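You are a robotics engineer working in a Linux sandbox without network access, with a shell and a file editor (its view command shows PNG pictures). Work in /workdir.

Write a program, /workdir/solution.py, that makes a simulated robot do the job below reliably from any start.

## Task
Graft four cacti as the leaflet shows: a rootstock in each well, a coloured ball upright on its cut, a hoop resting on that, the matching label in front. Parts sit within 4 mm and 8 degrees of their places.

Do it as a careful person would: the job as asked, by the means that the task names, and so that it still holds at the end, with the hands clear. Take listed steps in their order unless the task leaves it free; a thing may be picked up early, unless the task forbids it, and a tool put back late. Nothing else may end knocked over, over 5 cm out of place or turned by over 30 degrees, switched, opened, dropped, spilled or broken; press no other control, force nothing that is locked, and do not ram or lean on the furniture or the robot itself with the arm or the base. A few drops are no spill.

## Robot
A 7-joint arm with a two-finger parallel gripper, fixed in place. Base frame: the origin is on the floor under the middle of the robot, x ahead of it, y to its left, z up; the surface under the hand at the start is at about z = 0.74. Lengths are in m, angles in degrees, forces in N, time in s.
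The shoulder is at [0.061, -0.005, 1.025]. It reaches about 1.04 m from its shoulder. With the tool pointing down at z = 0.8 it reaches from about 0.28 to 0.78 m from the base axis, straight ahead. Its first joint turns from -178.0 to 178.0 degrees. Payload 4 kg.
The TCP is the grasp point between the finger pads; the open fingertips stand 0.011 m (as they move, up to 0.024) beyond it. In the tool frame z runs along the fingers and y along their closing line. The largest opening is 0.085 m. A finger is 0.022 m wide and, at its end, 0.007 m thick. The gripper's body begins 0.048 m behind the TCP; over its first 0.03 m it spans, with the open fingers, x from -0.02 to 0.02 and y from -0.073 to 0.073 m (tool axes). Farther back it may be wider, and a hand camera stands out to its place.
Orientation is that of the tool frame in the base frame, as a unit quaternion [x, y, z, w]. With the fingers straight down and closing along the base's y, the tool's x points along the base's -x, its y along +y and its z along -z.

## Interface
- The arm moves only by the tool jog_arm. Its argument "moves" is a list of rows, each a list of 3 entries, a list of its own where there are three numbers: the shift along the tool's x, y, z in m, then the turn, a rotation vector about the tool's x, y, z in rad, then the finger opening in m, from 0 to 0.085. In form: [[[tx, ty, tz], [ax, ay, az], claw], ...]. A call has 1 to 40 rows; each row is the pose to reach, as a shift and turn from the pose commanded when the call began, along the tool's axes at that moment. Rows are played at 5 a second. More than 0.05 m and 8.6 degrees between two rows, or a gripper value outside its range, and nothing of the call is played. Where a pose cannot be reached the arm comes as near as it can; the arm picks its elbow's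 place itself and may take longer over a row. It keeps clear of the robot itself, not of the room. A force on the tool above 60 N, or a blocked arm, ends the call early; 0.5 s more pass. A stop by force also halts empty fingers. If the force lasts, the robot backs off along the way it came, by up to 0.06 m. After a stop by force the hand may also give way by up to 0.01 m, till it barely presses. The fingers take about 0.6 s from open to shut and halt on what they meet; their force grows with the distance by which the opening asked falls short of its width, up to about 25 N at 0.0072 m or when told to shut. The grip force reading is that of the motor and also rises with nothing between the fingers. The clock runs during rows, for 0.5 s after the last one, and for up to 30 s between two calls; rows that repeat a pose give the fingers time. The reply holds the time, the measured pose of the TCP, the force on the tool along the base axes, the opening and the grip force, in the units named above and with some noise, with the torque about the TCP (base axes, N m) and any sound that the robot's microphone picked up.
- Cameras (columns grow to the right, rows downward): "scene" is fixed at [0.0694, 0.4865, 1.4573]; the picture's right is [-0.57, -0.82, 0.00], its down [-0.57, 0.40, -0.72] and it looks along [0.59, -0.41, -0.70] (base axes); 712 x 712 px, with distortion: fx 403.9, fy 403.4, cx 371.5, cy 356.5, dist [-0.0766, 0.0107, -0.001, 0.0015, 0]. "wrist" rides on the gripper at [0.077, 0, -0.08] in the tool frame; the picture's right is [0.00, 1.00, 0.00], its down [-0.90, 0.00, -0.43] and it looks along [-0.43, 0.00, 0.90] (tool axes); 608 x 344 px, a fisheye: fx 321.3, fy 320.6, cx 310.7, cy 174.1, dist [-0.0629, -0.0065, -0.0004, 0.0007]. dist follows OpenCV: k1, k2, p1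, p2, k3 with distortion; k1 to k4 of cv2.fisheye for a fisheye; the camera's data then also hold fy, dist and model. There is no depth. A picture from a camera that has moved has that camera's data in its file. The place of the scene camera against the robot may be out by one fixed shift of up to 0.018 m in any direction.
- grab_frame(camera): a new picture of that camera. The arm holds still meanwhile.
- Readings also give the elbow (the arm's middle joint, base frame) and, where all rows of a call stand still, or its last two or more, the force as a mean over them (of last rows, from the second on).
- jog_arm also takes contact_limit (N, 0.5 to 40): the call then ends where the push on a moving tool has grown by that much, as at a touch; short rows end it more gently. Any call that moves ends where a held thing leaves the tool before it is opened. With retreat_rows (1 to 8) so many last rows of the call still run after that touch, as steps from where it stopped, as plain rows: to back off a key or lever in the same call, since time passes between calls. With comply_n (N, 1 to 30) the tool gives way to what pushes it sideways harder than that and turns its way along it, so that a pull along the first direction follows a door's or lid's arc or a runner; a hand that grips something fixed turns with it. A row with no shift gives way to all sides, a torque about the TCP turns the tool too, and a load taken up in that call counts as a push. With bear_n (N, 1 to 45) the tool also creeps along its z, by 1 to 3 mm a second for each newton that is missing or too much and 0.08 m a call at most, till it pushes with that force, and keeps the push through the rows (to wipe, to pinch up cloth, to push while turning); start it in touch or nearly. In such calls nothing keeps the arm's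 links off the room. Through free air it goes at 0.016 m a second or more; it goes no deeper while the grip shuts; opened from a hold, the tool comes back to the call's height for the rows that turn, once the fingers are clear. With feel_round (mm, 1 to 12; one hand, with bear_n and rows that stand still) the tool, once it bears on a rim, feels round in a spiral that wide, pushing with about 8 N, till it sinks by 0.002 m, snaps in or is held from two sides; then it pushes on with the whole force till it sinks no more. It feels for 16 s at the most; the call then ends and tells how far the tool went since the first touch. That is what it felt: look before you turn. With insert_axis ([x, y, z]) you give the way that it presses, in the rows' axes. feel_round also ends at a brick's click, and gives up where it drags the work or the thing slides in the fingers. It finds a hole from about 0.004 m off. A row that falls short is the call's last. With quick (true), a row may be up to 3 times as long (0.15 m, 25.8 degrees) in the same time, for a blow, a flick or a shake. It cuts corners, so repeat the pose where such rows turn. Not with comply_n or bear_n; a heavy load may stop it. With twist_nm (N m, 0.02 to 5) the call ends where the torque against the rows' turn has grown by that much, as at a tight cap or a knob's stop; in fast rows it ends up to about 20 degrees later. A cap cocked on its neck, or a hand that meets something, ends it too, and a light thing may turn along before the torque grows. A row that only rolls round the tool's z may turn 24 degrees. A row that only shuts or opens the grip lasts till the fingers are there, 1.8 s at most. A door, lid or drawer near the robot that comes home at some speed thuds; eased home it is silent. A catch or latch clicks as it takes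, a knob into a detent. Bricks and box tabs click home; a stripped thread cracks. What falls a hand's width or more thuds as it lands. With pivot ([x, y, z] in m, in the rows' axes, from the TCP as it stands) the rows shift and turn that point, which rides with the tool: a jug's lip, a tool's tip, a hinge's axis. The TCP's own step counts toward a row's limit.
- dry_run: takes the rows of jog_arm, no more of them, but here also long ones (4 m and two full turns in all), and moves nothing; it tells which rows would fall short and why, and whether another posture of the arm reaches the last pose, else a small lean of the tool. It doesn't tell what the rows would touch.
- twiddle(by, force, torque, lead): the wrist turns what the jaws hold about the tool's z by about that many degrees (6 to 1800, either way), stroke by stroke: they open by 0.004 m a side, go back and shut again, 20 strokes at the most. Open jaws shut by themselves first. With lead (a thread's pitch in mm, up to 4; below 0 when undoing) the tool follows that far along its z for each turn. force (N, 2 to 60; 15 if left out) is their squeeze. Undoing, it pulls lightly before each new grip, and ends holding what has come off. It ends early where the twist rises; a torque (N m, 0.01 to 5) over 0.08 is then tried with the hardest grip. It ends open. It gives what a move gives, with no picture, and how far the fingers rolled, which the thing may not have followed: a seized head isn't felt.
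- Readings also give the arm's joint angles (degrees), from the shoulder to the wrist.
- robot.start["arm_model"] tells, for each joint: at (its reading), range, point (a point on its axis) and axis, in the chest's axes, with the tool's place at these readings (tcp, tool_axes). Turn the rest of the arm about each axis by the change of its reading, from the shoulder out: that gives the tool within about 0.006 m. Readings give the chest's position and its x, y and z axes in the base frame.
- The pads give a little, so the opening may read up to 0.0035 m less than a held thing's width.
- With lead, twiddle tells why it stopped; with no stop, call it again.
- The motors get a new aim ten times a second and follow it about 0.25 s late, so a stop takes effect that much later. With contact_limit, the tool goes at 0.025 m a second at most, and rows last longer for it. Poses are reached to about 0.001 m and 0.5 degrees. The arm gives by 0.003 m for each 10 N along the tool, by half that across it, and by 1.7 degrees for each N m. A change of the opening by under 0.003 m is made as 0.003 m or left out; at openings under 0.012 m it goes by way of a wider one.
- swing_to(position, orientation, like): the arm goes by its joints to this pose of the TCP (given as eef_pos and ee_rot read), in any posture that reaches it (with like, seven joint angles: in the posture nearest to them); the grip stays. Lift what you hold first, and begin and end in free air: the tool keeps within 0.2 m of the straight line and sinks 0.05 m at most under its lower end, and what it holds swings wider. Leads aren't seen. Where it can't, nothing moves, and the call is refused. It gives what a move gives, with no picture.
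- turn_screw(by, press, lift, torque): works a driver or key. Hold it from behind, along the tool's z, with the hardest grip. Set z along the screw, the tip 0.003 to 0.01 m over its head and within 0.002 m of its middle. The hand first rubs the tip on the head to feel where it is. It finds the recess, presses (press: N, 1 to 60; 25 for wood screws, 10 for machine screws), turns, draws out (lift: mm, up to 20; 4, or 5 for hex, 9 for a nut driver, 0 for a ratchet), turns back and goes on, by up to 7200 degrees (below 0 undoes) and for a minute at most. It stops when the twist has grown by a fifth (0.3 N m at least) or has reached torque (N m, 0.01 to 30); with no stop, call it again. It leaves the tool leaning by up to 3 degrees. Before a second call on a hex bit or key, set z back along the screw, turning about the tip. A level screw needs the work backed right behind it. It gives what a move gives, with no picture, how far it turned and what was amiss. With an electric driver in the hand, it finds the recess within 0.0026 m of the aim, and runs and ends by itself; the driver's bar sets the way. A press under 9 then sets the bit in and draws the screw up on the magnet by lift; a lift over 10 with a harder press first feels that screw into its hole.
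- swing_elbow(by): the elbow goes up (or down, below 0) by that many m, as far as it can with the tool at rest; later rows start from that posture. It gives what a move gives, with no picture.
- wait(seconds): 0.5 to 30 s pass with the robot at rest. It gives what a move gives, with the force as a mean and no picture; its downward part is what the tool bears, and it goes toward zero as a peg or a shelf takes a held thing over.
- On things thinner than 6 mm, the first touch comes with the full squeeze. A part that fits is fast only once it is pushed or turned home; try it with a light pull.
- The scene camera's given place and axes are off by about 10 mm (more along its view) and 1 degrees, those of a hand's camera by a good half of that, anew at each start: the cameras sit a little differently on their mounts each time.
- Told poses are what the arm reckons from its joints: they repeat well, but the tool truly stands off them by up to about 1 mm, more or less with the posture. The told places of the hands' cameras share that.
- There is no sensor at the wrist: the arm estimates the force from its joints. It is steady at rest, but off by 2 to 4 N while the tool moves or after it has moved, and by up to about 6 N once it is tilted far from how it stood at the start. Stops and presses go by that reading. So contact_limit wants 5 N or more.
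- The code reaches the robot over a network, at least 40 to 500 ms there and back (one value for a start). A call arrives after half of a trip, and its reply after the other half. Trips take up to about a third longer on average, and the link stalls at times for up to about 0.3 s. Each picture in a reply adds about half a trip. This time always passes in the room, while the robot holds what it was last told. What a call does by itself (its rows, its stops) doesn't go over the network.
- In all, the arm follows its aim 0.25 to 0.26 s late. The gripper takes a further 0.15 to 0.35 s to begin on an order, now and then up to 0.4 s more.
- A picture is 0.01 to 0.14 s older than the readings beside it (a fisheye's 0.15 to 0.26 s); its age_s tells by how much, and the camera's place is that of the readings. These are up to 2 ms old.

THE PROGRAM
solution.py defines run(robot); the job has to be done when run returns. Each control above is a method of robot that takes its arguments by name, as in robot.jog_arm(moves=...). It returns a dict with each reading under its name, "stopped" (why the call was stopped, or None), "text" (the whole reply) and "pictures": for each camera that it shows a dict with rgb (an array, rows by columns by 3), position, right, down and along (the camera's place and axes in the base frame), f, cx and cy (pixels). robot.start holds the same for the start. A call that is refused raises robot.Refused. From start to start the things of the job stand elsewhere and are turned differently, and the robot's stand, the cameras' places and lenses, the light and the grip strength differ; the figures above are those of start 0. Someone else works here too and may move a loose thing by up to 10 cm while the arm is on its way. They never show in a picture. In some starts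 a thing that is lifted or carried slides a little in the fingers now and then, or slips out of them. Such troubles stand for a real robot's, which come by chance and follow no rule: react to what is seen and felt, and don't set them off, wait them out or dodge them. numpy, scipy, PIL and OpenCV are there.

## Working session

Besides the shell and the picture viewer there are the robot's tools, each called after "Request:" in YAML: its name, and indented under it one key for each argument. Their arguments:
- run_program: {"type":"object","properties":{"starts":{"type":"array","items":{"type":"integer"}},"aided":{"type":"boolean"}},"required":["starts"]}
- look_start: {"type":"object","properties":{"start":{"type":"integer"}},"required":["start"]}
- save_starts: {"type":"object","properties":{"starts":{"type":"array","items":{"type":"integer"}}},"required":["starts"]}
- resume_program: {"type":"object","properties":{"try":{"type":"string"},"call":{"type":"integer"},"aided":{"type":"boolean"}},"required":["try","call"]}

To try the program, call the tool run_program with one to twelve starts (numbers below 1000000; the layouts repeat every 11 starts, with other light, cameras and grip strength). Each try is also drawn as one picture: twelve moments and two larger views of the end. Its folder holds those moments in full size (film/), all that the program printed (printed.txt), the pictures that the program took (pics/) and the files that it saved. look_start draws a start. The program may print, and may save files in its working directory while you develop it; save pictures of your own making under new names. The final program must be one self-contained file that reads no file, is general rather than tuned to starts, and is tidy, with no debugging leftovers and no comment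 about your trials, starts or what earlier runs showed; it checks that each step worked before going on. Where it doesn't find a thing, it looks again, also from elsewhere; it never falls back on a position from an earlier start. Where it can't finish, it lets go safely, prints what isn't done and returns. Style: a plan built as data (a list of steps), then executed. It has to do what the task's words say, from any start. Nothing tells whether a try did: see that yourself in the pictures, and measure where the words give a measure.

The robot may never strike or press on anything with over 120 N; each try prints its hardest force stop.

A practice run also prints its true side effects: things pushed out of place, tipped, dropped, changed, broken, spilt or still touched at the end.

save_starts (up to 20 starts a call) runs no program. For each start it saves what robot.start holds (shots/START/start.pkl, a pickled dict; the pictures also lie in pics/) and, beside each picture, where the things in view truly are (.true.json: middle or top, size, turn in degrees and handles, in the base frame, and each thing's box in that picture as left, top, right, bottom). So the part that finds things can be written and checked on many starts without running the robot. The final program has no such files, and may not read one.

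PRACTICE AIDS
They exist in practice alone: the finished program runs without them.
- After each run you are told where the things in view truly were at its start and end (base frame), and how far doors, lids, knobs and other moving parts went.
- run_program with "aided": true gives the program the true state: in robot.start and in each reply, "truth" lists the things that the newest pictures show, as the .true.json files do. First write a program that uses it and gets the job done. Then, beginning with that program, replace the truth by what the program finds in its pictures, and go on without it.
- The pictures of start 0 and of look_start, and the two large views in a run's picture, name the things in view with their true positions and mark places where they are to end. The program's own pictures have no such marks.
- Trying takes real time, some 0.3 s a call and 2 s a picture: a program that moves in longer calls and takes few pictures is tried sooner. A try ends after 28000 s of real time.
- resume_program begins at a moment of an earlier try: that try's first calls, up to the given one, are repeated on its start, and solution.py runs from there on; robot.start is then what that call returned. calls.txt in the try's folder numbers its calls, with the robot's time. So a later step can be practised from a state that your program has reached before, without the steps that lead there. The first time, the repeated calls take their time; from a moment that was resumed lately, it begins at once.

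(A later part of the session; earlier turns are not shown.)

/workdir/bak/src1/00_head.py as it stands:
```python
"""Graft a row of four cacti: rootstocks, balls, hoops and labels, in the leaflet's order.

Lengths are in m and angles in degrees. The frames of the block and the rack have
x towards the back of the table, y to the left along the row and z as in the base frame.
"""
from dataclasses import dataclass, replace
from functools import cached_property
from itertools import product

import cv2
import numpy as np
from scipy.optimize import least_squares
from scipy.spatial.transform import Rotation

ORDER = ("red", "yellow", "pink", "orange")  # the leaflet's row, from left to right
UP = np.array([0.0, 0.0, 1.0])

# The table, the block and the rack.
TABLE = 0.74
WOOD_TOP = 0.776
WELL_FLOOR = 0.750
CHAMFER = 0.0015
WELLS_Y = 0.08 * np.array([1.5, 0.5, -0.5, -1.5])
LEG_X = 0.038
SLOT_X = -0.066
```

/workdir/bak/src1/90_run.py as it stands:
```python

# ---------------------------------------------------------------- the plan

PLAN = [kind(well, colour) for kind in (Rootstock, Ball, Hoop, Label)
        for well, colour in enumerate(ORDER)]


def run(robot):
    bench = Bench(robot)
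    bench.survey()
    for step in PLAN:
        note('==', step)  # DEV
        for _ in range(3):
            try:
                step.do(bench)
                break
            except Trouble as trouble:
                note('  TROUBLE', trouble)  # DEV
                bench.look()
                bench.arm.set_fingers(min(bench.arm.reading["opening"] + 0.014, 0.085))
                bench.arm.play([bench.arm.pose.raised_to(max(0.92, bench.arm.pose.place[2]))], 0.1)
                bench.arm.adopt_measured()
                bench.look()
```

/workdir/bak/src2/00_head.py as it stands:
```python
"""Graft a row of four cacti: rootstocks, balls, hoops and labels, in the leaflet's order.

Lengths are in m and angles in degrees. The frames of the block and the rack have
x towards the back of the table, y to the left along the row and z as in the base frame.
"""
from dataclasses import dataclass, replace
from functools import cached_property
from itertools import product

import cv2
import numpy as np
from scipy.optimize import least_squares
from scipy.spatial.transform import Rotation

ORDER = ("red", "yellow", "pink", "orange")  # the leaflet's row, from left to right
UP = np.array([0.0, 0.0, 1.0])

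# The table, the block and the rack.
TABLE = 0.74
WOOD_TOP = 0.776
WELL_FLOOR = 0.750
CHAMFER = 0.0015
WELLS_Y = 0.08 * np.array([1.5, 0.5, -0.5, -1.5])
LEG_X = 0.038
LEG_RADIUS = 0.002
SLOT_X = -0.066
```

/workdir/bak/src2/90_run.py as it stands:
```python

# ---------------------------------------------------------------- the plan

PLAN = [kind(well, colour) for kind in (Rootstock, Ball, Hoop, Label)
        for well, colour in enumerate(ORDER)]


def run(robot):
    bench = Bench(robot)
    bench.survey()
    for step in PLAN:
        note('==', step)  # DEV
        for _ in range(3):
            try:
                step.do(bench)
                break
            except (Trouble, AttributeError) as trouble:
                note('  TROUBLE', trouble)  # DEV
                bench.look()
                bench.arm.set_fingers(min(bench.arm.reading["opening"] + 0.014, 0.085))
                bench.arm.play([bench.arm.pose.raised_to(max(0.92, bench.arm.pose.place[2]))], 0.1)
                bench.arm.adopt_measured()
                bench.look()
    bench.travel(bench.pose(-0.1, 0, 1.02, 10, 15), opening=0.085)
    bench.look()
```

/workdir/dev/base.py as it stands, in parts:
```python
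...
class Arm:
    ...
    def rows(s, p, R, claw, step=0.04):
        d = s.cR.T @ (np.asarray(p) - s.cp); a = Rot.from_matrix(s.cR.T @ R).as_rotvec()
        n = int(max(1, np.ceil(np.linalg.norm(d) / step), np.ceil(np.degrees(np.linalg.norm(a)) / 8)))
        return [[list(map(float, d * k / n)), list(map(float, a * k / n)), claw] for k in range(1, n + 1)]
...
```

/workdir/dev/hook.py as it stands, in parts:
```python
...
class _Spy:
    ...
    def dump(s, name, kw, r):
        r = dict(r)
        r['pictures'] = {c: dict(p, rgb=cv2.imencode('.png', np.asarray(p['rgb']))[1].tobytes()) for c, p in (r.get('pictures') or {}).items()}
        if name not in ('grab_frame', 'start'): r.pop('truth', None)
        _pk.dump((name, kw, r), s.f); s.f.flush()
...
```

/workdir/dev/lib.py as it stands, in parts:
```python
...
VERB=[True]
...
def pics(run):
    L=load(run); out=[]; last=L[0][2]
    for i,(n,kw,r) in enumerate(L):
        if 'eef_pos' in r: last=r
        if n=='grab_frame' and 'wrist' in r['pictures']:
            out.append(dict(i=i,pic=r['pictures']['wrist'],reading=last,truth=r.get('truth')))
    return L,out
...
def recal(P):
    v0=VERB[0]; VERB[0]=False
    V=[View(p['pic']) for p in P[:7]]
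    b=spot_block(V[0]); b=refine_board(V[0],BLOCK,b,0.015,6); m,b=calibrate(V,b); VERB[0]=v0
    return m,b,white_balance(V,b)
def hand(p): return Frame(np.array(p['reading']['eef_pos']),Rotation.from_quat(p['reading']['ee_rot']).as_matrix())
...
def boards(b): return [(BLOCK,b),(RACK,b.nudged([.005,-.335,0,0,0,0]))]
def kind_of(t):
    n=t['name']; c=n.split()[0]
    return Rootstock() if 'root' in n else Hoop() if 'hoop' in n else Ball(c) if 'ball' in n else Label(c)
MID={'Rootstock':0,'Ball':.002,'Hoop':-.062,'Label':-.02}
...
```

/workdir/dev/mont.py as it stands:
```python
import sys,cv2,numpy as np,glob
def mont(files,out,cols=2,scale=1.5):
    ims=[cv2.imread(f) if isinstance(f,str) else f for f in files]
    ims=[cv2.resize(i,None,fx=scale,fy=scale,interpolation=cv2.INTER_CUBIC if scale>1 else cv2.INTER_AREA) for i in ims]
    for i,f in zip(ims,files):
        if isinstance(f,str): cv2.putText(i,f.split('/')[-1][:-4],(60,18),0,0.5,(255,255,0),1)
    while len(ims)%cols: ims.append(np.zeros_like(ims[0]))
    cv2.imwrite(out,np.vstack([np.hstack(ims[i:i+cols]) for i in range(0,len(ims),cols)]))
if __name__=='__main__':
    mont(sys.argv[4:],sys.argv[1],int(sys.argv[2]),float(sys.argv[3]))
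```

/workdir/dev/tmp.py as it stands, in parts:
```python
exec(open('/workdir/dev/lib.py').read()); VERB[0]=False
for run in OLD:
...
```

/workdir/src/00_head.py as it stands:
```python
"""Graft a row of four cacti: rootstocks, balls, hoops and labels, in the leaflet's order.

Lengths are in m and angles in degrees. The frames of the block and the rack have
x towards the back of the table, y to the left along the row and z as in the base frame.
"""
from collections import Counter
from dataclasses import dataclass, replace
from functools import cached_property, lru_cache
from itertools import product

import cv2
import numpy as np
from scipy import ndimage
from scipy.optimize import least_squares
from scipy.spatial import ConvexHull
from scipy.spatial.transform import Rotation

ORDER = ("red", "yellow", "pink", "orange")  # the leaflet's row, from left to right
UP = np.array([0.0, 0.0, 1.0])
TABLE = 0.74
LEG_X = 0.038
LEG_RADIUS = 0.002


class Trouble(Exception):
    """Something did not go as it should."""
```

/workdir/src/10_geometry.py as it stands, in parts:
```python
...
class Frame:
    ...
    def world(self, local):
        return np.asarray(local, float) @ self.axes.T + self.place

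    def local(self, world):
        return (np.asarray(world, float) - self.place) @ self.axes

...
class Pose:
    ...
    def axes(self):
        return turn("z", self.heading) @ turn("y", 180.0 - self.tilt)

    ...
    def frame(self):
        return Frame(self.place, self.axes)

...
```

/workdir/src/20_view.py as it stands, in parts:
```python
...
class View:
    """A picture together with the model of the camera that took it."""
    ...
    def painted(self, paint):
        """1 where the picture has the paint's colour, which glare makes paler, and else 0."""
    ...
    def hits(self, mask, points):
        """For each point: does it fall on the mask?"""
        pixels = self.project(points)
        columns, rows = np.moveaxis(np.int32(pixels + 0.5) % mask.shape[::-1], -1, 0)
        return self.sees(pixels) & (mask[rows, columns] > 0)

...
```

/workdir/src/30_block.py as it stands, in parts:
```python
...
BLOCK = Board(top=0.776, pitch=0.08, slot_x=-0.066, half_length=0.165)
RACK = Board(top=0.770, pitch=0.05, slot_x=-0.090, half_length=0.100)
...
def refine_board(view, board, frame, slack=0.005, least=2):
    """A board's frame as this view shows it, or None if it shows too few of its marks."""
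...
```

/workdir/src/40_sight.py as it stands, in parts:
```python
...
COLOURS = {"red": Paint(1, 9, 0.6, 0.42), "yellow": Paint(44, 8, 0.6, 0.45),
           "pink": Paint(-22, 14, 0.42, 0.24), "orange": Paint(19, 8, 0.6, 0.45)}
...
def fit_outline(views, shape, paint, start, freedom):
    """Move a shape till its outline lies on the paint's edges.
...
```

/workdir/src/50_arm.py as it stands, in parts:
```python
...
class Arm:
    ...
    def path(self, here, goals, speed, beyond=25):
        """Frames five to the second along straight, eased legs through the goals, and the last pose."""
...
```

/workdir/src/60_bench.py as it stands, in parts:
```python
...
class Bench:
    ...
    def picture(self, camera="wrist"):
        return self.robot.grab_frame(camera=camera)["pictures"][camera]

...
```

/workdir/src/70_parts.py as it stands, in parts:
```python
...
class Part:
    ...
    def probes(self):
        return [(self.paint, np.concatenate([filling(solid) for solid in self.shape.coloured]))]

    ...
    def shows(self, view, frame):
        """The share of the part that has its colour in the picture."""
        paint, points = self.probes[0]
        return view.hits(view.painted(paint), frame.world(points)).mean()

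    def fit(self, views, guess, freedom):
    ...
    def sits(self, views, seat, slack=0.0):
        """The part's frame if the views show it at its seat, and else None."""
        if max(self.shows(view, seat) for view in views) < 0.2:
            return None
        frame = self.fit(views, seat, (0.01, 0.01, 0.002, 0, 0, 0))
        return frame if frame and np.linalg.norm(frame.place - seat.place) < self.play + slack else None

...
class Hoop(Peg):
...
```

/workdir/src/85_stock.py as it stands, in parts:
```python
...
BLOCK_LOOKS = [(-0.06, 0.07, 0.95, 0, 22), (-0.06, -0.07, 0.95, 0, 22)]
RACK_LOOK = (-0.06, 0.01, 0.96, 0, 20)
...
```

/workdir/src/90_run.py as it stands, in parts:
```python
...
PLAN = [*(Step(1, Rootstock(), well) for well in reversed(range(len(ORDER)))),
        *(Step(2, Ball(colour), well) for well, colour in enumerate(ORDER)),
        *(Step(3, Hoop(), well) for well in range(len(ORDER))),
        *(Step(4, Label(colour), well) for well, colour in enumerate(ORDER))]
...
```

```bash
cd /workdir && cat src/80_handling.py src/85_stock.py src/90_run.py
```

```text
# ---------------------------------------------------------------- handling

# Places in the block's frame where a part may be set down on the table.
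SPOTS = np.array([[-0.19, -0.2, TABLE], [-0.19, 0.0, TABLE], [-0.19, 0.2, TABLE],
                  [-0.08, 0.30, TABLE], [0.02, 0.28, TABLE]])
HANDY = 95  # a part is laid with its top turned this far from the direction away from the robot


@dataclass(frozen=True)
class Berth:
    """A pose in which the held part can be let go, on the table or at a (board, index)."""
    pose: Pose
    socket: tuple = ()


def seat_berths(bench, grip, sockets, spins):
    return [Berth(grip.standing(grip.part.seat(board, bench.boards[board], index), spin), (board, index))
            for board, index in sockets for spin in spins]


def store_berths(bench, grip):
    """Where a part can stand until it is needed: a plant on the table, the others in the rack."""
    part = grip.part
    if isinstance(part, Plant):
        return [Berth(grip.standing(bench.block.nudged([*spot + part.foot * UP, 0, 0, 0]), spin))
                for spot in SPOTS for spin in range(0, 360, 30)]
    seats = [part.seat(RACK, bench.boards[RACK], index) for index in range(len(RACK.row))]
    free = [(RACK, index) for index, seat in enumerate(seats)
            if all(np.linalg.norm(seat.place - thing.frame.place) > 0.015 for thing in bench.loose)]
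    return seat_berths(bench, grip, free, part.spins)


def table_berths(bench, grip):
    """Where a fallen part can be laid so that it is handy to stand up."""
    return [Berth(grip.laying(place, azimuth(place) + HANDY)) for place in bench.block.world(SPOTS)]


def is_laid_out(bench, thing):
    middle, top = thing.frame.world(thing.kind.middle), azimuth(thing.frame.axes[:, 2])
    return any(apart(middle, place) < 0.03 and abs(wrapped(top - azimuth(place) - HANDY)) < 20
               for place in bench.block.world(SPOTS))


def best_berth(bench, grip, berths):
    """The roomiest and nearest of the berths, or None if none can be used."""
    points = np.concatenate([grip.hand, grip.held.world(grip.part.shape.points)])

    def cost(berth):
        return (bench.cost(berth.pose.shifted(0.002 * UP), grip.hand if berth.socket else points)
                + 0.02 * apart(berth.pose.place, grip.pose.place))

    best = min(berths, key=cost, default=None)
    return best if best and cost(best) < np.inf else None


def close_on(arm, grip):
    width = arm.set_fingers(grip.width - grip.part.squeeze)
    note('  width', width, arm.reading['grasp_force'], arm.reading['wrist_force'])  # DEV
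    if not max(grip.width - 0.0038, 0.001) < width < grip.width + 0.003:
        raise Trouble("the fingers did not close on it")
    arm.load = grip


def pick(bench, thing, grip):
    arm, part = bench.arm, thing.kind
    bench.travel(grip.pose.shifted((0.04 + part.shape.high[2]) * UP), grip.width + 2 * part.gap)
    frame = part.confirm(bench.look(), thing)
    if frame is None:
        raise Trouble("it is no longer there")
    pose = grip.pose.shifted(frame.place - thing.frame.place)
    arm.move(pose.raised_to(arm.pose.place[2]), speed=0.05)
    if arm.feel_to(pose.shifted(0.004 * grip.grazing * UP)) and arm.hand.place[2] > pose.place[2] + 0.003:
        raise Trouble("something is in the fingers' way")
    if grip.grazing:
        arm.feel_to(pose.shifted(-0.005 * UP), 0.002, 5)
        note('  grazed', (arm.hand.place - pose.place) * 1000, arm.reading['wrist_force'])  # DEV
    close_on(arm, grip)
    if isinstance(part, Plant) and thing.stands:
        held = (part.fit([bench.look()], frame, LEVEL_SHIFTS) or frame).within(arm.hand)
        if np.linalg.norm(held.place - grip.held.place) < 0.005:
            arm.load = replace(grip, held=Frame(held.place * [1, 0, 1], grip.held.axes))


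def release(arm, opening):
    """Open the fingers and draw them back along themselves."""
    arm.load = None
    arm.set_fingers(opening)
    arm.move(arm.pose.shifted(-0.045 * arm.pose.axes[:, 2]), speed=0.05)


def deliver(bench, berth):
    """Take the held part to a berth and leave it there."""
    arm, part, held = bench.arm, bench.arm.load.part, bench.arm.load.held
    start, end = (pose.frame.carrying(held).within(bench.block) for pose in (arm.pose, berth.pose))
    bench.carry(berth.pose.shifted(part.hover * UP), part.corners(start, end))
    if berth.socket:
        part.put_in(bench, *berth.socket)
    else:
        arm.feel_to(berth.pose.shifted(-0.01 * UP), 0.006, 5)
        note('  down', (arm.hand.place - berth.pose.place) * 1000)  # DEV
    release(arm, arm.load.width + 2 * part.gap)


def relocate(bench, thing, berths_for):
    """Move a thing to one of the berths for its grip; tells whether there was a way to."""
    part = thing.kind
    grips = part.standing_grips(thing.frame) if thing.stands else part.fallen_grips(thing.frame)
    costs = np.array([bench.cost(grip.pose, grip.hand) + 2e-6 * grip.upright_tilt ** 2 for grip in grips])
    loose, bench.loose = bench.loose, [other for other in bench.loose if other is not thing]
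    for index in np.argsort(costs)[:np.isfinite(costs).sum()]:
        berth = best_berth(bench, grips[index], berths_for(bench, grips[index]))
        if berth:
            note('  relocate', part, thing.frame, grips[index].pose, grips[index].width, costs[index], berth.pose, berth.socket[1:])  # DEV
            pick(bench, thing, grips[index])
            deliver(bench, berth)
            return True
    note('  no way', part, thing.frame, np.isfinite(costs).sum())  # DEV
    bench.loose = loose
    return False


def let_go(bench):
    """After a mishap, put away what the hand holds and draw back."""
    arm = bench.arm
    try:
        berth = arm.load and best_berth(bench, arm.load, store_berths(bench, arm.load))
        if berth:
            deliver(bench, berth)
            return
    except Trouble as trouble:
        print(f"While putting a part away: {trouble}.")
    try:
        if arm.load:
            arm.feel_to(arm.pose.raised_to(TABLE), 0.015)
        release(arm, max(arm.opening, arm.reading["opening"] + 0.012 * (arm.reading["grasp_force"] > 3)))
    except Trouble as trouble:
        print(f"While letting go: {trouble}.")


# ---------------------------------------------------------------- taking stock

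# Hand poses as x, y, z, heading and tilt, in the frame of the block or, for RACK_LOOK, the rack.
BLOCK_LOOKS = [(-0.06, 0.07, 0.95, 0, 22), (-0.06, -0.07, 0.95, 0, 22)]
RACK_LOOK = (-0.06, 0.01, 0.96, 0, 20)
RACK_SEARCH = [(-0.05, -0.33, 0.96, 0, 20), (-0.05, -0.25, 1.02, -30, 15), (-0.05, 0.33, 0.96, 20, 20)]
PLANT_SEARCH = [(-0.02, 0.29, 0.98, 25, 8), (-0.10, 0.30, 0.98, 100, 0), (0.04, 0.27, 0.97, 60, 10),
                (-0.16, 0.30, 0.98, 40, 0)]
TABLE_SEARCH = box((-0.16, 0.0, 0.14), (-0.4, -0.2, 0.0, 0.2, 0.42), (TABLE,))


def missing(bench):
    """How many of each kind of part are neither seated nor known to lie anywhere."""
    return Counter(step.part for step in PLAN) - Counter(thing.kind for thing in bench.parts)


def find_rack(bench):
    """Find the rack by the labels and hoops that stand in it."""
    for view in bench.looks(bench.pose(*station) for station in RACK_SEARCH):
        bars = patches(view, view.painted(BLUE), RACK.top + Hoop.height, (0.09, 0.014), bench.block)
        if len(bars) >= len(RACK.row):
            rack = Frame.upright(*np.mean(bars[:len(RACK.row)], 0)[:2], bench.block.yaw)
            view.boards.append((RACK, rack))
            pairs = racked(view, rack, slack=0.01)
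            shifts = [frame.place - thing.frame.place for thing, frame in pairs if thing.kind != Hoop()]
            note('  rack', rack, np.array(shifts) * 1000)  # DEV
            if len(shifts) >= 2:
                bench.boards[RACK] = replace(rack, place=rack.place + at_height(np.median(shifts, 0), 0))
                bench.loose += [thing for thing, _ in racked(view, bench.boards[RACK])]
                return
    raise Trouble("the rack is not found")


def racked(view, rack, slack=0.002):
    """The things that stand in the rack's places, each with its frame as seen."""
    pegs = dict.fromkeys(step.part for step in PLAN if isinstance(step.part, Peg))
    things = [Thing(part, part.seat(RACK, rack, index)) for part in pegs for index in range(len(RACK.row))]
    return [(thing, frame) for thing in things if (frame := thing.kind.sits([view], thing.frame, slack))]


def find_plants(bench):
    """Find the rootstocks and balls that stand ready on the table."""
    for view in bench.looks(bench.pose(*station) for station in PLANT_SEARCH):
        for part in missing(bench):
            for frame in part.spot(view, bench.block, bench.parts) if isinstance(part, Plant) else []:
                if missing(bench)[part] and all(apart(frame.place, thing.frame.place) > 0.03
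                                                for thing in bench.parts):
                    bench.loose.append(Thing(part, frame))
                    note('  spotted', part, frame, truly(part, frame))  # DEV
        if not any(isinstance(part, Plant) for part in missing(bench)):
            return


def check_block(bench):
    """See which steps are done."""
    views = list(bench.looks(bench.pose(*station) for station in BLOCK_LOOKS))
    frames = {step: step.part.sits(views, step.part.seat(BLOCK, bench.block, step.well),
                                   0.0015 * (step in bench.seated)) for step in PLAN}
    bench.seated = {step: Thing(step.part, frame) for step, frame in frames.items() if frame}


def check_rack(bench):
    """See what is left in the rack."""
    for view in bench.looks([bench.pose(*RACK_LOOK, board=RACK)]):
        bench.boards[RACK] = refine_board(view, RACK, bench.boards[RACK], least=4) or bench.boards[RACK]
        note('  rack', bench.boards[RACK].within(bench.block))  # DEV
        bench.loose = [thing for thing in bench.loose if isinstance(thing.kind, Plant) or not thing.stands]
        bench.loose += [thing for thing, _ in racked(view, bench.boards[RACK])]


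def check_plants(bench):
    """Forget the plants that are no longer where they stood."""
    def is_gone(thing, view):
        x, _, z = bench.arm.hand.local(thing.frame.place) - CAMERA
        in_view = view.sees(view.project(thing.frame.place), 30) and azimuth([z, -x]) < 35
        return in_view and thing.kind.shows(view, thing.frame) < 0.1

    for view in bench.looks([bench.pose(*PLANT_SEARCH[1])]):
        bench.loose = [thing for thing in bench.loose
                       if not (isinstance(thing.kind, Plant) and is_gone(thing, view))]


def examine(bench, part, place):
    """The part as it stands or lies near a place, seen from all round, or None."""
    views = bench.looks_round(place)
    frame = part.make_out(views, place, bench.parts) if views else None
    note('  examined', part, place, frame, frame and truly(part, frame))  # DEV
    if frame is None or any(thing.distance(frame.place[None]) < 0.001 for thing in bench.parts):
        return None
    if frame.lean < part.most_lean:
        yaw = bench.block.yaw + (frame.yaw - bench.block.yaw + 90) % 180 - 90
        base = frame.world(-(part.foot if isinstance(part, Peg) else 0) * UP)
        frame = Frame.upright(*base[:2], yaw, frame.place[2])
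    return Thing(part, frame)


def search(bench, part, near):
    """Look over the table for a part that has gone astray, beginning near a place."""
    tried = []
    for target in sorted(bench.block.world(TABLE_SEARCH), key=lambda target: apart(target, near)):
        cameras = (at_height(target, 1.03) - back * unit(at_height(target, 0)) for back in (0.03, 0.1, 0.2))
        poses = [pose for camera in cameras if (pose := bench.vantage(target, camera))]
        for view in bench.looks(poses[:1], beyond=0):
            mask = view.painted(part.probes[0][0]) * view.clear_of(bench.parts)
            for place in patches(view, mask, RACK.top, (0.012, 0.012), bench.block):
                if apart(place, target) < 0.2 and all(apart(place, other) > 0.05 for other in tried):
                    tried.append(place)
                    thing = examine(bench, part, place)
                    if thing or len(tried) > 8:
                        return thing
    return None


def take_stock(bench, vain_searches):
    """Learn anew which parts are seated and where the others are."""
    near = bench.arm.pose.place
    check_block(bench)
    plants_left = any(isinstance(thing.kind, Plant) for thing in bench.loose)
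    if plants_left:
        check_plants(bench)
    if not plants_left or any(isinstance(part, Peg) for part in missing(bench)):
        check_rack(bench)
    for part in list(missing(bench).elements()):
        if vain_searches[part] < 2:
            note('  !! missing', part)  # DEV
            thing = search(bench, part, near)
            if thing:
                bench.loose.append(thing)
            else:
                vain_searches[part] += 1


# ---------------------------------------------------------------- the plan

@dataclass(frozen=True)
class Step:
    """A part and the well where it belongs; all steps of a stage come before the next stage."""
    stage: int
    part: Part
    well: int

    def __str__(self):
        return f"the {self.part} at well {self.well + 1}"


PLAN = [*(Step(1, Rootstock(), well) for well in reversed(range(len(ORDER)))),
        *(Step(2, Ball(colour), well) for well, colour in enumerate(ORDER)),
        *(Step(3, Hoop(), well) for well in range(len(ORDER))),
        *(Step(4, Label(colour), well) for well, colour in enumerate(ORDER))]
MOST_TRIES = 8


def next_step(bench, tries):
    """The first step that is not done though those before it at its well are, or None."""
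    undone = [step for step in PLAN if step not in bench.seated]
    due = [step for step in undone if tries[step] < MOST_TRIES
           and not any(other.well == step.well and other.stage < step.stage for other in undone)]
    return min(due, key=lambda step: (step.stage, tries[step] // 3), default=None)


def advance(bench, step):
    """Seat the step's part, or do the next thing that has to happen before that."""
    fallen = [thing for thing in bench.loose if not thing.stands]
    for thing in sorted(fallen, key=lambda thing: -thing.frame.place[2]):
        if relocate(bench, thing, store_berths):
            return
        if not is_laid_out(bench, thing) and relocate(bench, thing, table_berths):
            return

    cover = Step(3, Hoop(), step.well)
    if step.stage < cover.stage and cover in bench.seated:
        hoop = Thing(cover.part, bench.seated.pop(cover).frame)
        if relocate(bench, hoop, store_berths):
            return
        raise Trouble("the hoop above it can't be taken off")

    def berths(bench, grip):
        return seat_berths(bench, grip, [(BLOCK, step.well)], step.part.spins if isinstance(step.part, Plant) else [0])

    ready = [thing for thing in bench.loose if thing.kind == step.part and thing.stands]
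    ready.sort(key=lambda thing: apart(thing.frame.place, bench.block.place))
    if not any(relocate(bench, thing, berths) for thing in ready):
        raise Trouble("it can't be reached" if ready else "it is not found standing")


def execute(bench):
    tries, vain_searches = Counter(), Counter()
    bench.find_block()
    find_rack(bench)
    find_plants(bench)
    current = not missing(bench)
    for _ in range(len(PLAN) * MOST_TRIES):
        step = None
        try:
            if not current:
                take_stock(bench, vain_searches)
            step, current = next_step(bench, tries), False
            if step is None:
                return
            note('==', step)  # DEV
            tries[step] += 1
            advance(bench, step)
        except Trouble as trouble:
            note('  TROUBLE', trouble)  # DEV
            print(f"Trouble with {step or 'looking round'}: {trouble}.")
            let_go(bench)


def run(robot):
    bench = Bench(robot)
    try:
        execute(bench)
    except (Trouble, robot.Refused) as trouble:
        note('  TROUBLE', trouble)  # DEV
        print(f"Can't go on: {trouble}.")
        let_go(bench)
    undone = [str(step) for step in PLAN if step not in bench.seated]
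    print(f"Not done: {', '.join(undone)}." if undone else "All four cacti are grafted.")
```

```bash
cd /workdir && cat dev/hook.py dev/lib.py dev/build.sh dev/sum.py dev/crop.py; ls runs dev
```

```text
# ---- development hook
import pickle as _pk, traceback as _tb
_out = []
def note(*a):
    if not _out: _out.append(open('out.txt', 'w'))
    with np.printoptions(precision=3, suppress=True, linewidth=200):
        print(*[round(float(x), 4) if isinstance(x, (float, np.floating)) else x for x in a], file=_out[0], flush=True)
Frame.__repr__ = lambda s: 'F(%.4f %.4f %.4f y%.1f l%.1f)' % (*s.place, s.yaw, s.lean)
Pose.__repr__ = lambda s: 'P(%.4f %.4f %.4f h%.1f t%.1f)' % (*s.place, s.heading, s.tilt)
class _Spy:
    def __init__(s, robot):
        s.r = robot; s.start = robot.start; s.Refused = robot.Refused; s.n = 0
        s.f = open('log.pkl', 'wb'); s.dump('start', {}, robot.start); s.calls = open('moves.txt', 'w')
    def dump(s, name, kw, r):
        r = dict(r)
        r['pictures'] = {c: dict(p, rgb=cv2.imencode('.png', np.asarray(p['rgb']))[1].tobytes()) for c, p in (r.get('pictures') or {}).items()}
        if name not in ('grab_frame', 'start'): r.pop('truth', None)
        _pk.dump((name, kw, r), s.f); s.f.flush()
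    def __getattr__(s, name):
        def call(**kw):
            r = getattr(s.r, name)(**kw); s.n += 1; s.dump(name, kw, r)
            if name == 'grab_frame':
                _Spy.truth = r.get('truth'); note('  [pic %d]' % s.n)
            elif 'eef_pos' in r:
                print(s.n, name, r['clock'], r['eef_pos'], r['joint angles'], r['wrist_force'], r['opening'], r['grasp_force'], r.get('heard', ''), (r['stopped'] or '')[:60], file=s.calls, flush=True)
                if r.get('heard') or (r['stopped'] and 'as was asked' not in r['stopped']): note('  [call %d]' % s.n, r.get('heard'), r['stopped'])
            return r
        return call
_Spy.truth = None
def truly(part, frame):
    name, mid = {'Rootstock': ('root', 0), 'Ball': (part.colour + ' cactus', .002), 'Hoop': ('hoop', -.062), 'Label': (part.colour + ' plant', -.02)}[type(part).__name__]
    near = frame.world([0, 0, mid])
    T = [t for t in (_Spy.truth or []) if name in t['name']]
    if not T: return ''
    t = min(T, key=lambda t: np.linalg.norm(np.array(t['centre']) - near))
    return 'TRUE-est %s yaw %s tilt %s' % (np.round((np.array(t['centre']) - near) * 1000, 1), t['yaw'], t['tilt'])
_run = run
def run(robot):
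    try: _run(_Spy(robot))
    except Exception: note(_tb.format_exc()); raise
import glob,pickle,sys,os,json
import numpy as np, cv2
sys.path.insert(0,'/workdir/dev')
from mont import mont
np.set_printoptions(precision=4,suppress=True,linewidth=200)
def note(*a):
    if VERB[0]: print(*a)
VERB=[True]
def truly(*a): return ""
for f in sorted(glob.glob('/workdir/src/*.py')):
    exec(compile(open(f).read(),f,'exec'),globals())
Frame.__repr__ = lambda s: 'F(%.4f %.4f %.4f y%.1f l%.1f)' % (*s.place, s.yaw, s.lean)
Pose.__repr__ = lambda s: 'P(%.4f %.4f %.4f h%.1f t%.1f)' % (*s.place, s.heading, s.tilt)
def load(run):
    out=[]
    with open('/workdir/runs/%s/log.pkl'%run,'rb') as f:
        while True:
            try: n,kw,r=pickle.load(f)
            except EOFError: break
            for c,p in r.get('pictures',{}).items():
                p['rgb']=cv2.imdecode(np.frombuffer(p['rgb'],np.uint8),1)
            out.append((n,kw,r))
    return out
def pics(run):
    L=load(run); out=[]; last=L[0][2]
    for i,(n,kw,r) in enumerate(L):
        if 'eef_pos' in r: last=r
        if n=='grab_frame' and 'wrist' in r['pictures']:
            out.append(dict(i=i,pic=r['pictures']['wrist'],reading=last,truth=r.get('truth')))
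    return L,out
def bgr(rgb): return np.clip(rgb,0,255).astype(np.uint8)[...,::-1].copy()
def draw(im,view,frame,shape,col=(0,255,0),k=1):
    for s in shape.solids:
        p,n=silhouette(view,frame,s)
        for q in (view.project(frame.world(p))+.5)*k-.5: cv2.circle(im,tuple(np.round(q).astype(int)),0 if k<2 else 1,col,-1)
def recal(P):
    v0=VERB[0]; VERB[0]=False
    V=[View(p['pic']) for p in P[:7]]
    b=spot_block(V[0]); b=refine_board(V[0],BLOCK,b,0.015,6); m,b=calibrate(V,b); VERB[0]=v0
    return m,b,white_balance(V,b)
def hand(p): return Frame(np.array(p['reading']['eef_pos']),Rotation.from_quat(p['reading']['ee_rot']).as_matrix())
def nearest(p,key,at):
    T=[t for t in p['truth'] if key in t['name']]
    return min(T,key=lambda t:np.linalg.norm((np.array(t['centre'])-at)[:2])) if T else None
def boards(b): return [(BLOCK,b),(RACK,b.nudged([.005,-.335,0,0,0,0]))]
def kind_of(t):
    n=t['name']; c=n.split()[0]
    return Rootstock() if 'root' in n else Hoop() if 'hoop' in n else Ball(c) if 'ball' in n else Label(c)
MID={'Rootstock':0,'Ball':.002,'Hoop':-.062,'Label':-.02}
OLD=['009_start0']+['010_start%d'%s for s in range(1,7)]+['011_start%d'%s for s in range(7,13)]
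#!/bin/sh
# dev build: all sources + hook (+ optional extra files before the hook)
cd /workdir && cat src/*.py "$@" dev/hook.py > solution.py && python3 -c "import solution"
import sys,re,glob,collections
for d in sorted(sum([glob.glob('/workdir/runs/'+a+('' if 'start' in a else '_*')) for a in sys.argv[1:]],[])):
    out=[]; step=''; pic=0
    for l in open(d+'/out.txt'):
        if l.startswith('=='): step=''.join(w[0] for w in l.split()[-4:-3])+l.split()[-1]
        m=re.search(r'\[pic (\d+)',l)
        if m: pic=m.group(1)
        if re.search(r'TROUBLE|\[call|Error|refused|!!',l): out.append('%s@%s %s'%(step,pic,l.strip().replace('TROUBLE ','')[:90]))
    print(d.split('/')[-1],*out[:14],'...' if len(out)>14 else '',sep=' | ')
import sys,cv2,numpy as np,pickle,os
sys.path.insert(0,'/workdir/dev')
from mont import mont
# crop.py x0 y0 x1 y1 cols scale run:pic,pic ...   (pic = call number as in out.txt)
if os.path.exists('/workdir/v/m1.png'): os.remove('/workdir/v/m1.png')
x0,y0,x1,y1,cols=map(int,sys.argv[1:6]); ims=[]
for a in sys.argv[7:]:
    r,ps=a.split(':'); L=[]
    with open('/workdir/runs/%s/log.pkl'%r,'rb') as f:
        try:
            while True: L.append(pickle.load(f))
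        except EOFError: pass
    for p in ps.split(','):
        i=cv2.imdecode(np.frombuffer(list(L[int(p)][2]['pictures'].values())[-1]['rgb'],np.uint8),1)[y0:y1,x0:x1,::-1]
        i=np.clip(i*min(2,235/np.percentile(i,99.5)),0,255).astype(np.uint8)
        i=cv2.resize(i,None,fx=float(sys.argv[6]),fy=float(sys.argv[6]),interpolation=cv2.INTER_CUBIC if float(sys.argv[6])>1 else cv2.INTER_AREA)
        cv2.putText(i,p,(4,14),0,0.5,(255,255,0),1); ims.append(i)
mont(ims,'/workdir/v/m1.png',cols,1)
dev:
base.py
build.sh
cal.pkl
cam.py
collect.py
crop.py
det.py
drops.py
fake.py
hook.py
layouts.pkl
lib.py
lm.py
m1.py
m2.py
mont.py
p_view.py
plan.py
pots.py
slides.py
sum.py
t1.py
tmp.py
touch.py

runs:
002_start2
003_start0
004_start0
005_start0
006_start0
007_start17
008_start1
008_start10
008_start11
008_start2
008_start3
008_start4
008_start5
008_start7
008_start8
008_start9
009_start0
010_start1
010_start2
010_start3
010_start4
010_start5
010_start6
011_start1
011_start10
011_start11
011_start12
011_start2
011_start7
011_start8
011_start9
012_start8
```

```bash
cd /workdir && ls runs/012_start8 runs/012_start8/film | head -40; grep -n "==\|!!\|TROUBLE\|examined" runs/012_start8/out.txt | head -80
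```

```text
runs/012_start8:
calls.txt
film
film.png
log.pkl
moves.txt
out.txt
pics
printed.txt
solution.py

runs/012_start8/film:
00_0s.png
01_49s.png
02_103s.png
03_178s.png
04_290s.png
05_458s.png
06_741s.png
07_916s.png
08_1127s.png
09_1392s.png
10_1714s.png
11_2010s.png
54:  !! missing yellow label
65:  examined yellow label [ 0.86  -0.044  0.77 ] None None
80:  examined yellow label [ 0.431 -0.562  0.77 ] F(0.4203 -0.5589 0.8014 y-9.4 l2.0) TRUE-est [ 1.4 -0.3  0.6] yaw -99.0 tilt 0
81:== the rootstock at well 4
97:== the rootstock at well 3
114:== the rootstock at well 2
132:== the rootstock at well 1
151:== the red ball at well 1
171:== the yellow ball at well 2
192:== the pink ball at well 3
214:== the orange ball at well 4
247:  !! missing yellow label
261:  examined yellow label [ 0.413 -0.559  0.77 ] F(0.4201 -0.5588 0.8189 y-8.5 l1.7) TRUE-est [  0.3  -0.1 -17. ] yaw -99.0 tilt 0
262:== the hoop at well 1
292:  !! missing yellow label
303:  examined yellow label [ 0.861 -0.046  0.77 ] None None
318:  examined yellow label [ 0.413 -0.558  0.77 ] F(0.4228 -0.5431 0.8043 y-8.2 l30.8) TRUE-est [-0.7 -5.8 -5.1] yaw -99.0 tilt 0
319:  !! missing pink label
336:  examined pink label [ 0.455 -0.418  0.77 ] None None
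342:== the hoop at well 2
345:  TROUBLE something is in the fingers' way
367:== the hoop at well 2
397:  !! missing yellow label
409:  examined yellow label [ 0.861 -0.044  0.77 ] None None
423:  examined yellow label [ 0.414 -0.558  0.77 ] F(0.4206 -0.5591 0.8003 y-9.0 l0.6) TRUE-est [0.6 0.1 1.7] yaw -99.0 tilt 0
424:== the hoop at well 3
454:  !! missing yellow label
469:  examined yellow label [ 0.861 -0.044  0.77 ] None None
477:  examined yellow label [ 0.414 -0.558  0.77 ] F(0.4223 -0.5429 0.8178 y-8.3 l21.4) TRUE-est [ -0.7  -8.8 -17.2] yaw -99.0 tilt 0
478:== the hoop at well 4
485:  !! missed [ 0.436 -0.465 38.672] [-1.6, -1.1, 0.3]
489:  !! missed [ 0.395 -0.074 19.203] [0.3, -0.9, -0.2]
490:  !! missed [ 0.526 -0.578 19.503] [-1.1, 0.0, 0.4]
491:  !! missed [ 0.063 -0.37  19.803] [0.5, -0.8, 1.6]
492:  !! missed [ 0.199 -0.243 19.603] [0.0, -0.5, 1.3]
493:  !! missed [ 0.991 -0.306 19.503] [-1.4, -1.8, 0.7]
494:  !! missed [ 0.13  -0.347 19.503] [-0.7, -0.4, 1.7]
495:  !! missed [ 1.459 -0.902 19.303] [-1.7, -1.2, 1.8]
517:  !! missing yellow label
526:  examined yellow label [ 0.424 -0.652  0.77 ] F(0.4340 -0.6659 0.7410 y80.5 l90.0) TRUE-est [0.3 0.6 0. ] yaw -10.0 tilt 90
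527:== the hoop at well 4
556:  !! missing yellow label
564:  examined yellow label [ 0.434 -0.563  0.77 ] F(0.4231 -0.5590 0.8009 y-9.0 l3.5) TRUE-est [ 0.1 -0.   1.1] yaw -99.0 tilt 3
565:== the hoop at well 4
595:  !! missing yellow label
609:  examined yellow label [ 0.415 -0.559  0.77 ] F(0.4232 -0.5583 0.8202 y-9.4 l1.0) TRUE-est [ -1.1  -0.4 -18.2] yaw -99.0 tilt 3
610:== the red label at well 1
638:  !! missing yellow label
649:  examined yellow label [ 0.861 -0.044  0.77 ] None None
664:  examined yellow label [ 0.416 -0.558  0.77 ] F(0.4232 -0.5594 0.8007 y-9.6 l5.1) TRUE-est [0.5 0.  1.2] yaw -99.0 tilt 3
665:== the yellow label at well 2
693:== the pink label at well 3
721:== the orange label at well 4
```

View /workdir/start0/pics/000_scene.png

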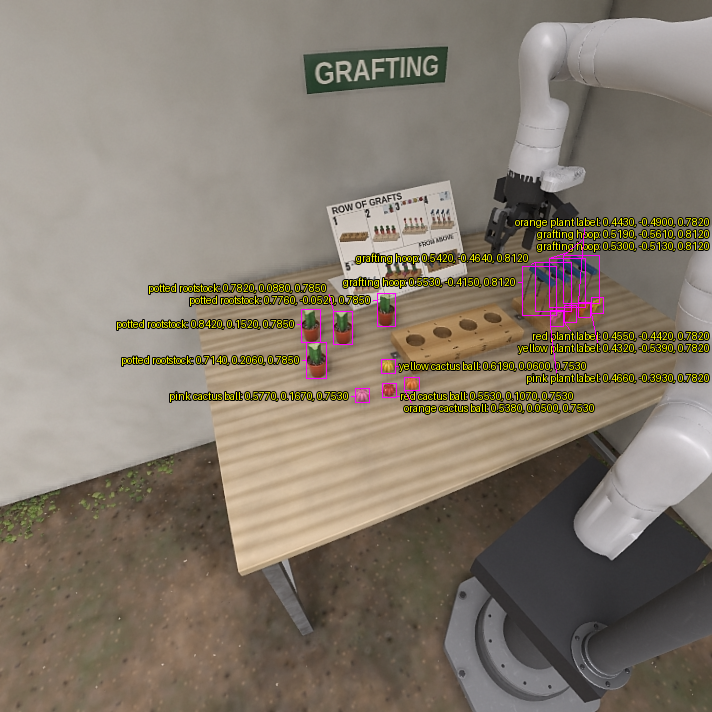

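```bash
cd /workdir && export OMP_NUM_THREADS=1 && python3 - <<'E'
import re
p='src/00_head.py'; s=open(p).read()
s=s.replace('''class Trouble(Exception):
    """Something did not go as it should."""

class Trouble(Exception):
    """A step did not go as it should."""
''','''class Trouble(Exception):
    """Something did not go as it should."""
'''); open(p,'w').write(s)
p='src/70_parts.py'; s=open(p).read()
s=s.replace('''        """The share of the part that has its colour in the picture."""
        paint, points = self.probes[0]
        return view.hits(view.painted(paint), frame.world(points)).mean()
''','''        """The share of the part that has its colour in the picture, or 0 if a rival colour has more."""
        paint, points = self.probes[0]
        own, *rivals = (view.hits(view.painted(each), frame.world(points)).mean()
                        for each in (paint, *(COLOURS.values() if self.colour else ())))
        return own * (own >= max(rivals, default=0))
'''); open(p,'w').write(s)
E
cat > dev/seats.py <<'E'
# statistics of sits() on logged BLOCK_LOOKS / RACK_LOOK pictures
exec(open('/workdir/dev/lib.py').read()); VERB[0]=False
import collections
def at(p,fr,st):
    h=hand(p); q=fr.local(h.place); return np.linalg.norm(q-st[:3])<0.012 and abs(np.degrees(np.arccos(-h.axes[2,2]))-abs(st[4]))<2.5
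def there(ps,part,seat):
    mid=seat.world([0,0,MID[type(part).__name__]]); best=None
    for p in ps:
        for t in p['truth'] or []:
            if kind_of(t)==part and np.linalg.norm(np.array(t['centre'])-mid)<0.02: best=(np.array(t['centre'])-mid,t['tilt'])
    return best
def stats(run,every=1):
    L,P=pics(run); m,b,bal=recal(P); B=boards(b); rows=[]
    bl=[k for k in range(7,len(P)-1) if at(P[k],b,BLOCK_LOOKS[0]) and at(P[k+1],b,BLOCK_LOOKS[1])]
    for k in bl[::-1][::every]:
        V=[View(p['pic'],m,bal,B) for p in P[k:k+2]]
        for s in PLAN:
            seat=s.part.seat(BLOCK,b,s.well); sh=max(s.part.shows(v,seat) for v in V); t=there(P[k:k+2],s.part,seat)
            f,sup=fit_outline(V,s.part.shape,s.part.paint,seat,(0.01,0.01,0.002,0,0,0)) if sh>0.1 or t else (seat,0)
            rows.append((run,P[k]['i'],'B',str(s.part),s.well,t,sh,sup,seat.local(f.place)))
    for p in [p for p in P[7:] if at(p,B[1][1],RACK_LOOK)][::every]:
        v=View(p['pic'],m,bal,B); r=refine_board(v,RACK,B[1][1],least=4) or B[1][1]
        for part in [Hoop(),*map(Label,ORDER)]:
            for i in range(4):
                seat=part.seat(RACK,r,i); sh=part.shows(v,seat); t=there([p],part,seat)
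                f,sup=fit_outline([v],part.shape,part.paint,seat,(0.01,0.01,0.002,0,0,0)) if sh>0.1 or t else (seat,0)
                rows.append((run,p['i'],'R',str(part),i,t,sh,sup,seat.local(f.place)))
    return rows
def report(rows):
    G=collections.defaultdict(list)
    for r in rows: G[r[2],r[3].split()[-1],r[5] is not None].append(r)
    for k in sorted(G):
        R=G[k]; sh=np.array([r[6] for r in R]); su=np.array([r[7] for r in R]); d=np.array([r[8]-(r[5][0]*[0,0,1] if r[5] else 0) for r in R])*1000
        if k[2]: print(k,len(R),'shows %.2f/%.2f sup %.2f/%.2f'%(sh.min(),np.median(sh),su.min(),np.median(su)),'d min',d.min(0).round(1),'max',d.max(0).round(1), R[sh.argmin()][:5], R[su.argmin()][:5])
        else: print(k,len(R),'shows max %.2f sup max %.2f'%(sh.max(),su.max()),R[sh.argmax()][:5])
if __name__=='__main__':
    runs=sorted(os.path.basename(d) for a in sys.argv[2:] for d in glob.glob('/workdir/runs/'+a+('' if 'start' in a else '_*')))
    import multiprocessing as mp
    with mp.Pool(2) as pool: rows=sum(pool.starmap(stats,[(r,int(sys.argv[1])) for r in runs]),[])
    pickle.dump(rows,open('/tmp/seats.pkl','wb')); report(rows)
E
time python3 dev/seats.py 1 012
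```

```text
('B', 'ball', False) 26 shows max 0.00 sup max 0.00 ('012_start8', 235, 'B', 'orange ball', 3)
('B', 'ball', True) 54 shows 0.52/0.70 sup 0.37/0.60 d min [-2.1 -2.5 -3.4] max [4.  0.6 2.6] ('012_start8', 877, 'B', 'yellow ball', 1) ('012_start8', 899, 'B', 'yellow ball', 1)
('B', 'hoop', False) 47 shows max 0.00 sup max 0.00 ('012_start8', 682, 'B', 'hoop', 3)
('B', 'hoop', True) 33 shows 0.70/0.77 sup 0.80/0.86 d min [-1.9 -0.9 -0.1] max [0.4 0.3 1.2] ('012_start8', 899, 'B', 'hoop', 0) ('012_start8', 459, 'B', 'hoop', 1)
('B', 'label', False) 70 shows max 0.01 sup max 0.00 ('012_start8', 459, 'B', 'orange label', 3)
('B', 'label', True) 10 shows 0.40/0.59 sup 0.82/0.83 d min [-0.2 -0.7 -0.6] max [2.7 0.2 1.2] ('012_start8', 899, 'B', 'red label', 0) ('012_start8', 899, 'B', 'red label', 0)
('B', 'rootstock', False) 10 shows max 0.00 sup max 0.00 ('012_start8', 151, 'B', 'rootstock', 0)
('B', 'rootstock', True) 70 shows 0.82/0.90 sup 0.57/0.65 d min [-2.2  0.1 -2.6] max [ 0.6  1.9 -0.6] ('012_start8', 235, 'B', 'rootstock', 2) ('012_start8', 682, 'B', 'rootstock', 1)
('R', 'hoop', False) 33 shows max 0.00 sup max 0.00 ('012_start8', 315, 'R', 'hoop', 0)
('R', 'hoop', True) 23 shows 0.47/0.58 sup 0.80/0.90 d min [-2.7 -5.   1.6] max [-1.1  6.8  3.4] ('012_start8', 441, 'R', 'hoop', 2) ('012_start8', 463, 'R', 'hoop', 2)
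('R', 'label', False) 179 shows max 0.01 sup max 0.00 ('012_start8', 778, 'R', 'orange label', 1)
('R', 'label', True) 45 shows 0.42/0.60 sup 0.45/0.84 d min [-0.9 -0.3  0. ] max [3.1 0.9 3.1] ('012_start8', 545, 'R', 'red label', 1) ('012_start8', 723, 'R', 'yellow label', 3)
real	0m15.062s
user	0m14.949s
sys	0m0.325s
```

```bash
cd /workdir && python3 dev/crop.py 0 0 608 344 1 1.6 012_start8:899,901
```

```text
Traceback (most recent call last):
  File "/workdir/dev/crop.py", line 14, in <module>
    i=cv2.imdecode(np.frombuffer(list(L[int(p)][2]['pictures'].values())[-1]['rgb'],np.uint8),1)[y0:y1,x0:x1,::-1]
                                 ~~~~~~~~~~~~~~~~~~~~~~~~~~~~~~~~~~~~~~~^^^^
IndexError: list index out of range
```

View /workdir/v/m1.png

```text
The path /workdir/v/m1.png does not exist. Please provide a valid path.
```

```bash
cd /workdir && tail -22 runs/012_start8/out.txt | cut -c1-170 | head -8; python3 dev/crop.py 0 0 608 344 1 1.6 012_start8:899,902 || python3 dev/crop.py 0 0 608 344 1 1.6 012_start8:899
```

```text
  board [0. 0. 0.] TRUE-est [ 0.2  0.6 -0.6] yaw -99.0 tilt 0
  met False [ 0.246 -0.327  3.829]
  [pic 899]
  [pic 902]
   fit rootstock 2 F(0.5512 -0.2855 0.7925 y-9.1 l0.0) 0.4125 moved [ 0.953  0.358 -2.469] TRUE-est [-0.2  0.5  2.5] yaw -89.0 tilt 0
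   fit rootstock 2 F(0.5634 -0.2055 0.7925 y-9.1 l0.0) 0.4333 moved [ 0.406  1.371 -2.5  ] TRUE-est [-0.4  0.5  2.5] yaw -156.0 tilt 0
   fit rootstock 2 F(0.5757 -0.1264 0.7928 y-9.1 l0.0) 0.4333 moved [-0.024  1.483 -2.164] TRUE-est [0.3 0.4 2.2] yaw -159.0 tilt 0
   fit rootstock 2 F(0.5879 -0.0479 0.7928 y-9.1 l0.0) 0.4125 moved [-0.535  0.972 -2.186] TRUE-est [ 0.1 -0.1  2.2] yaw 134.0 tilt 0
```

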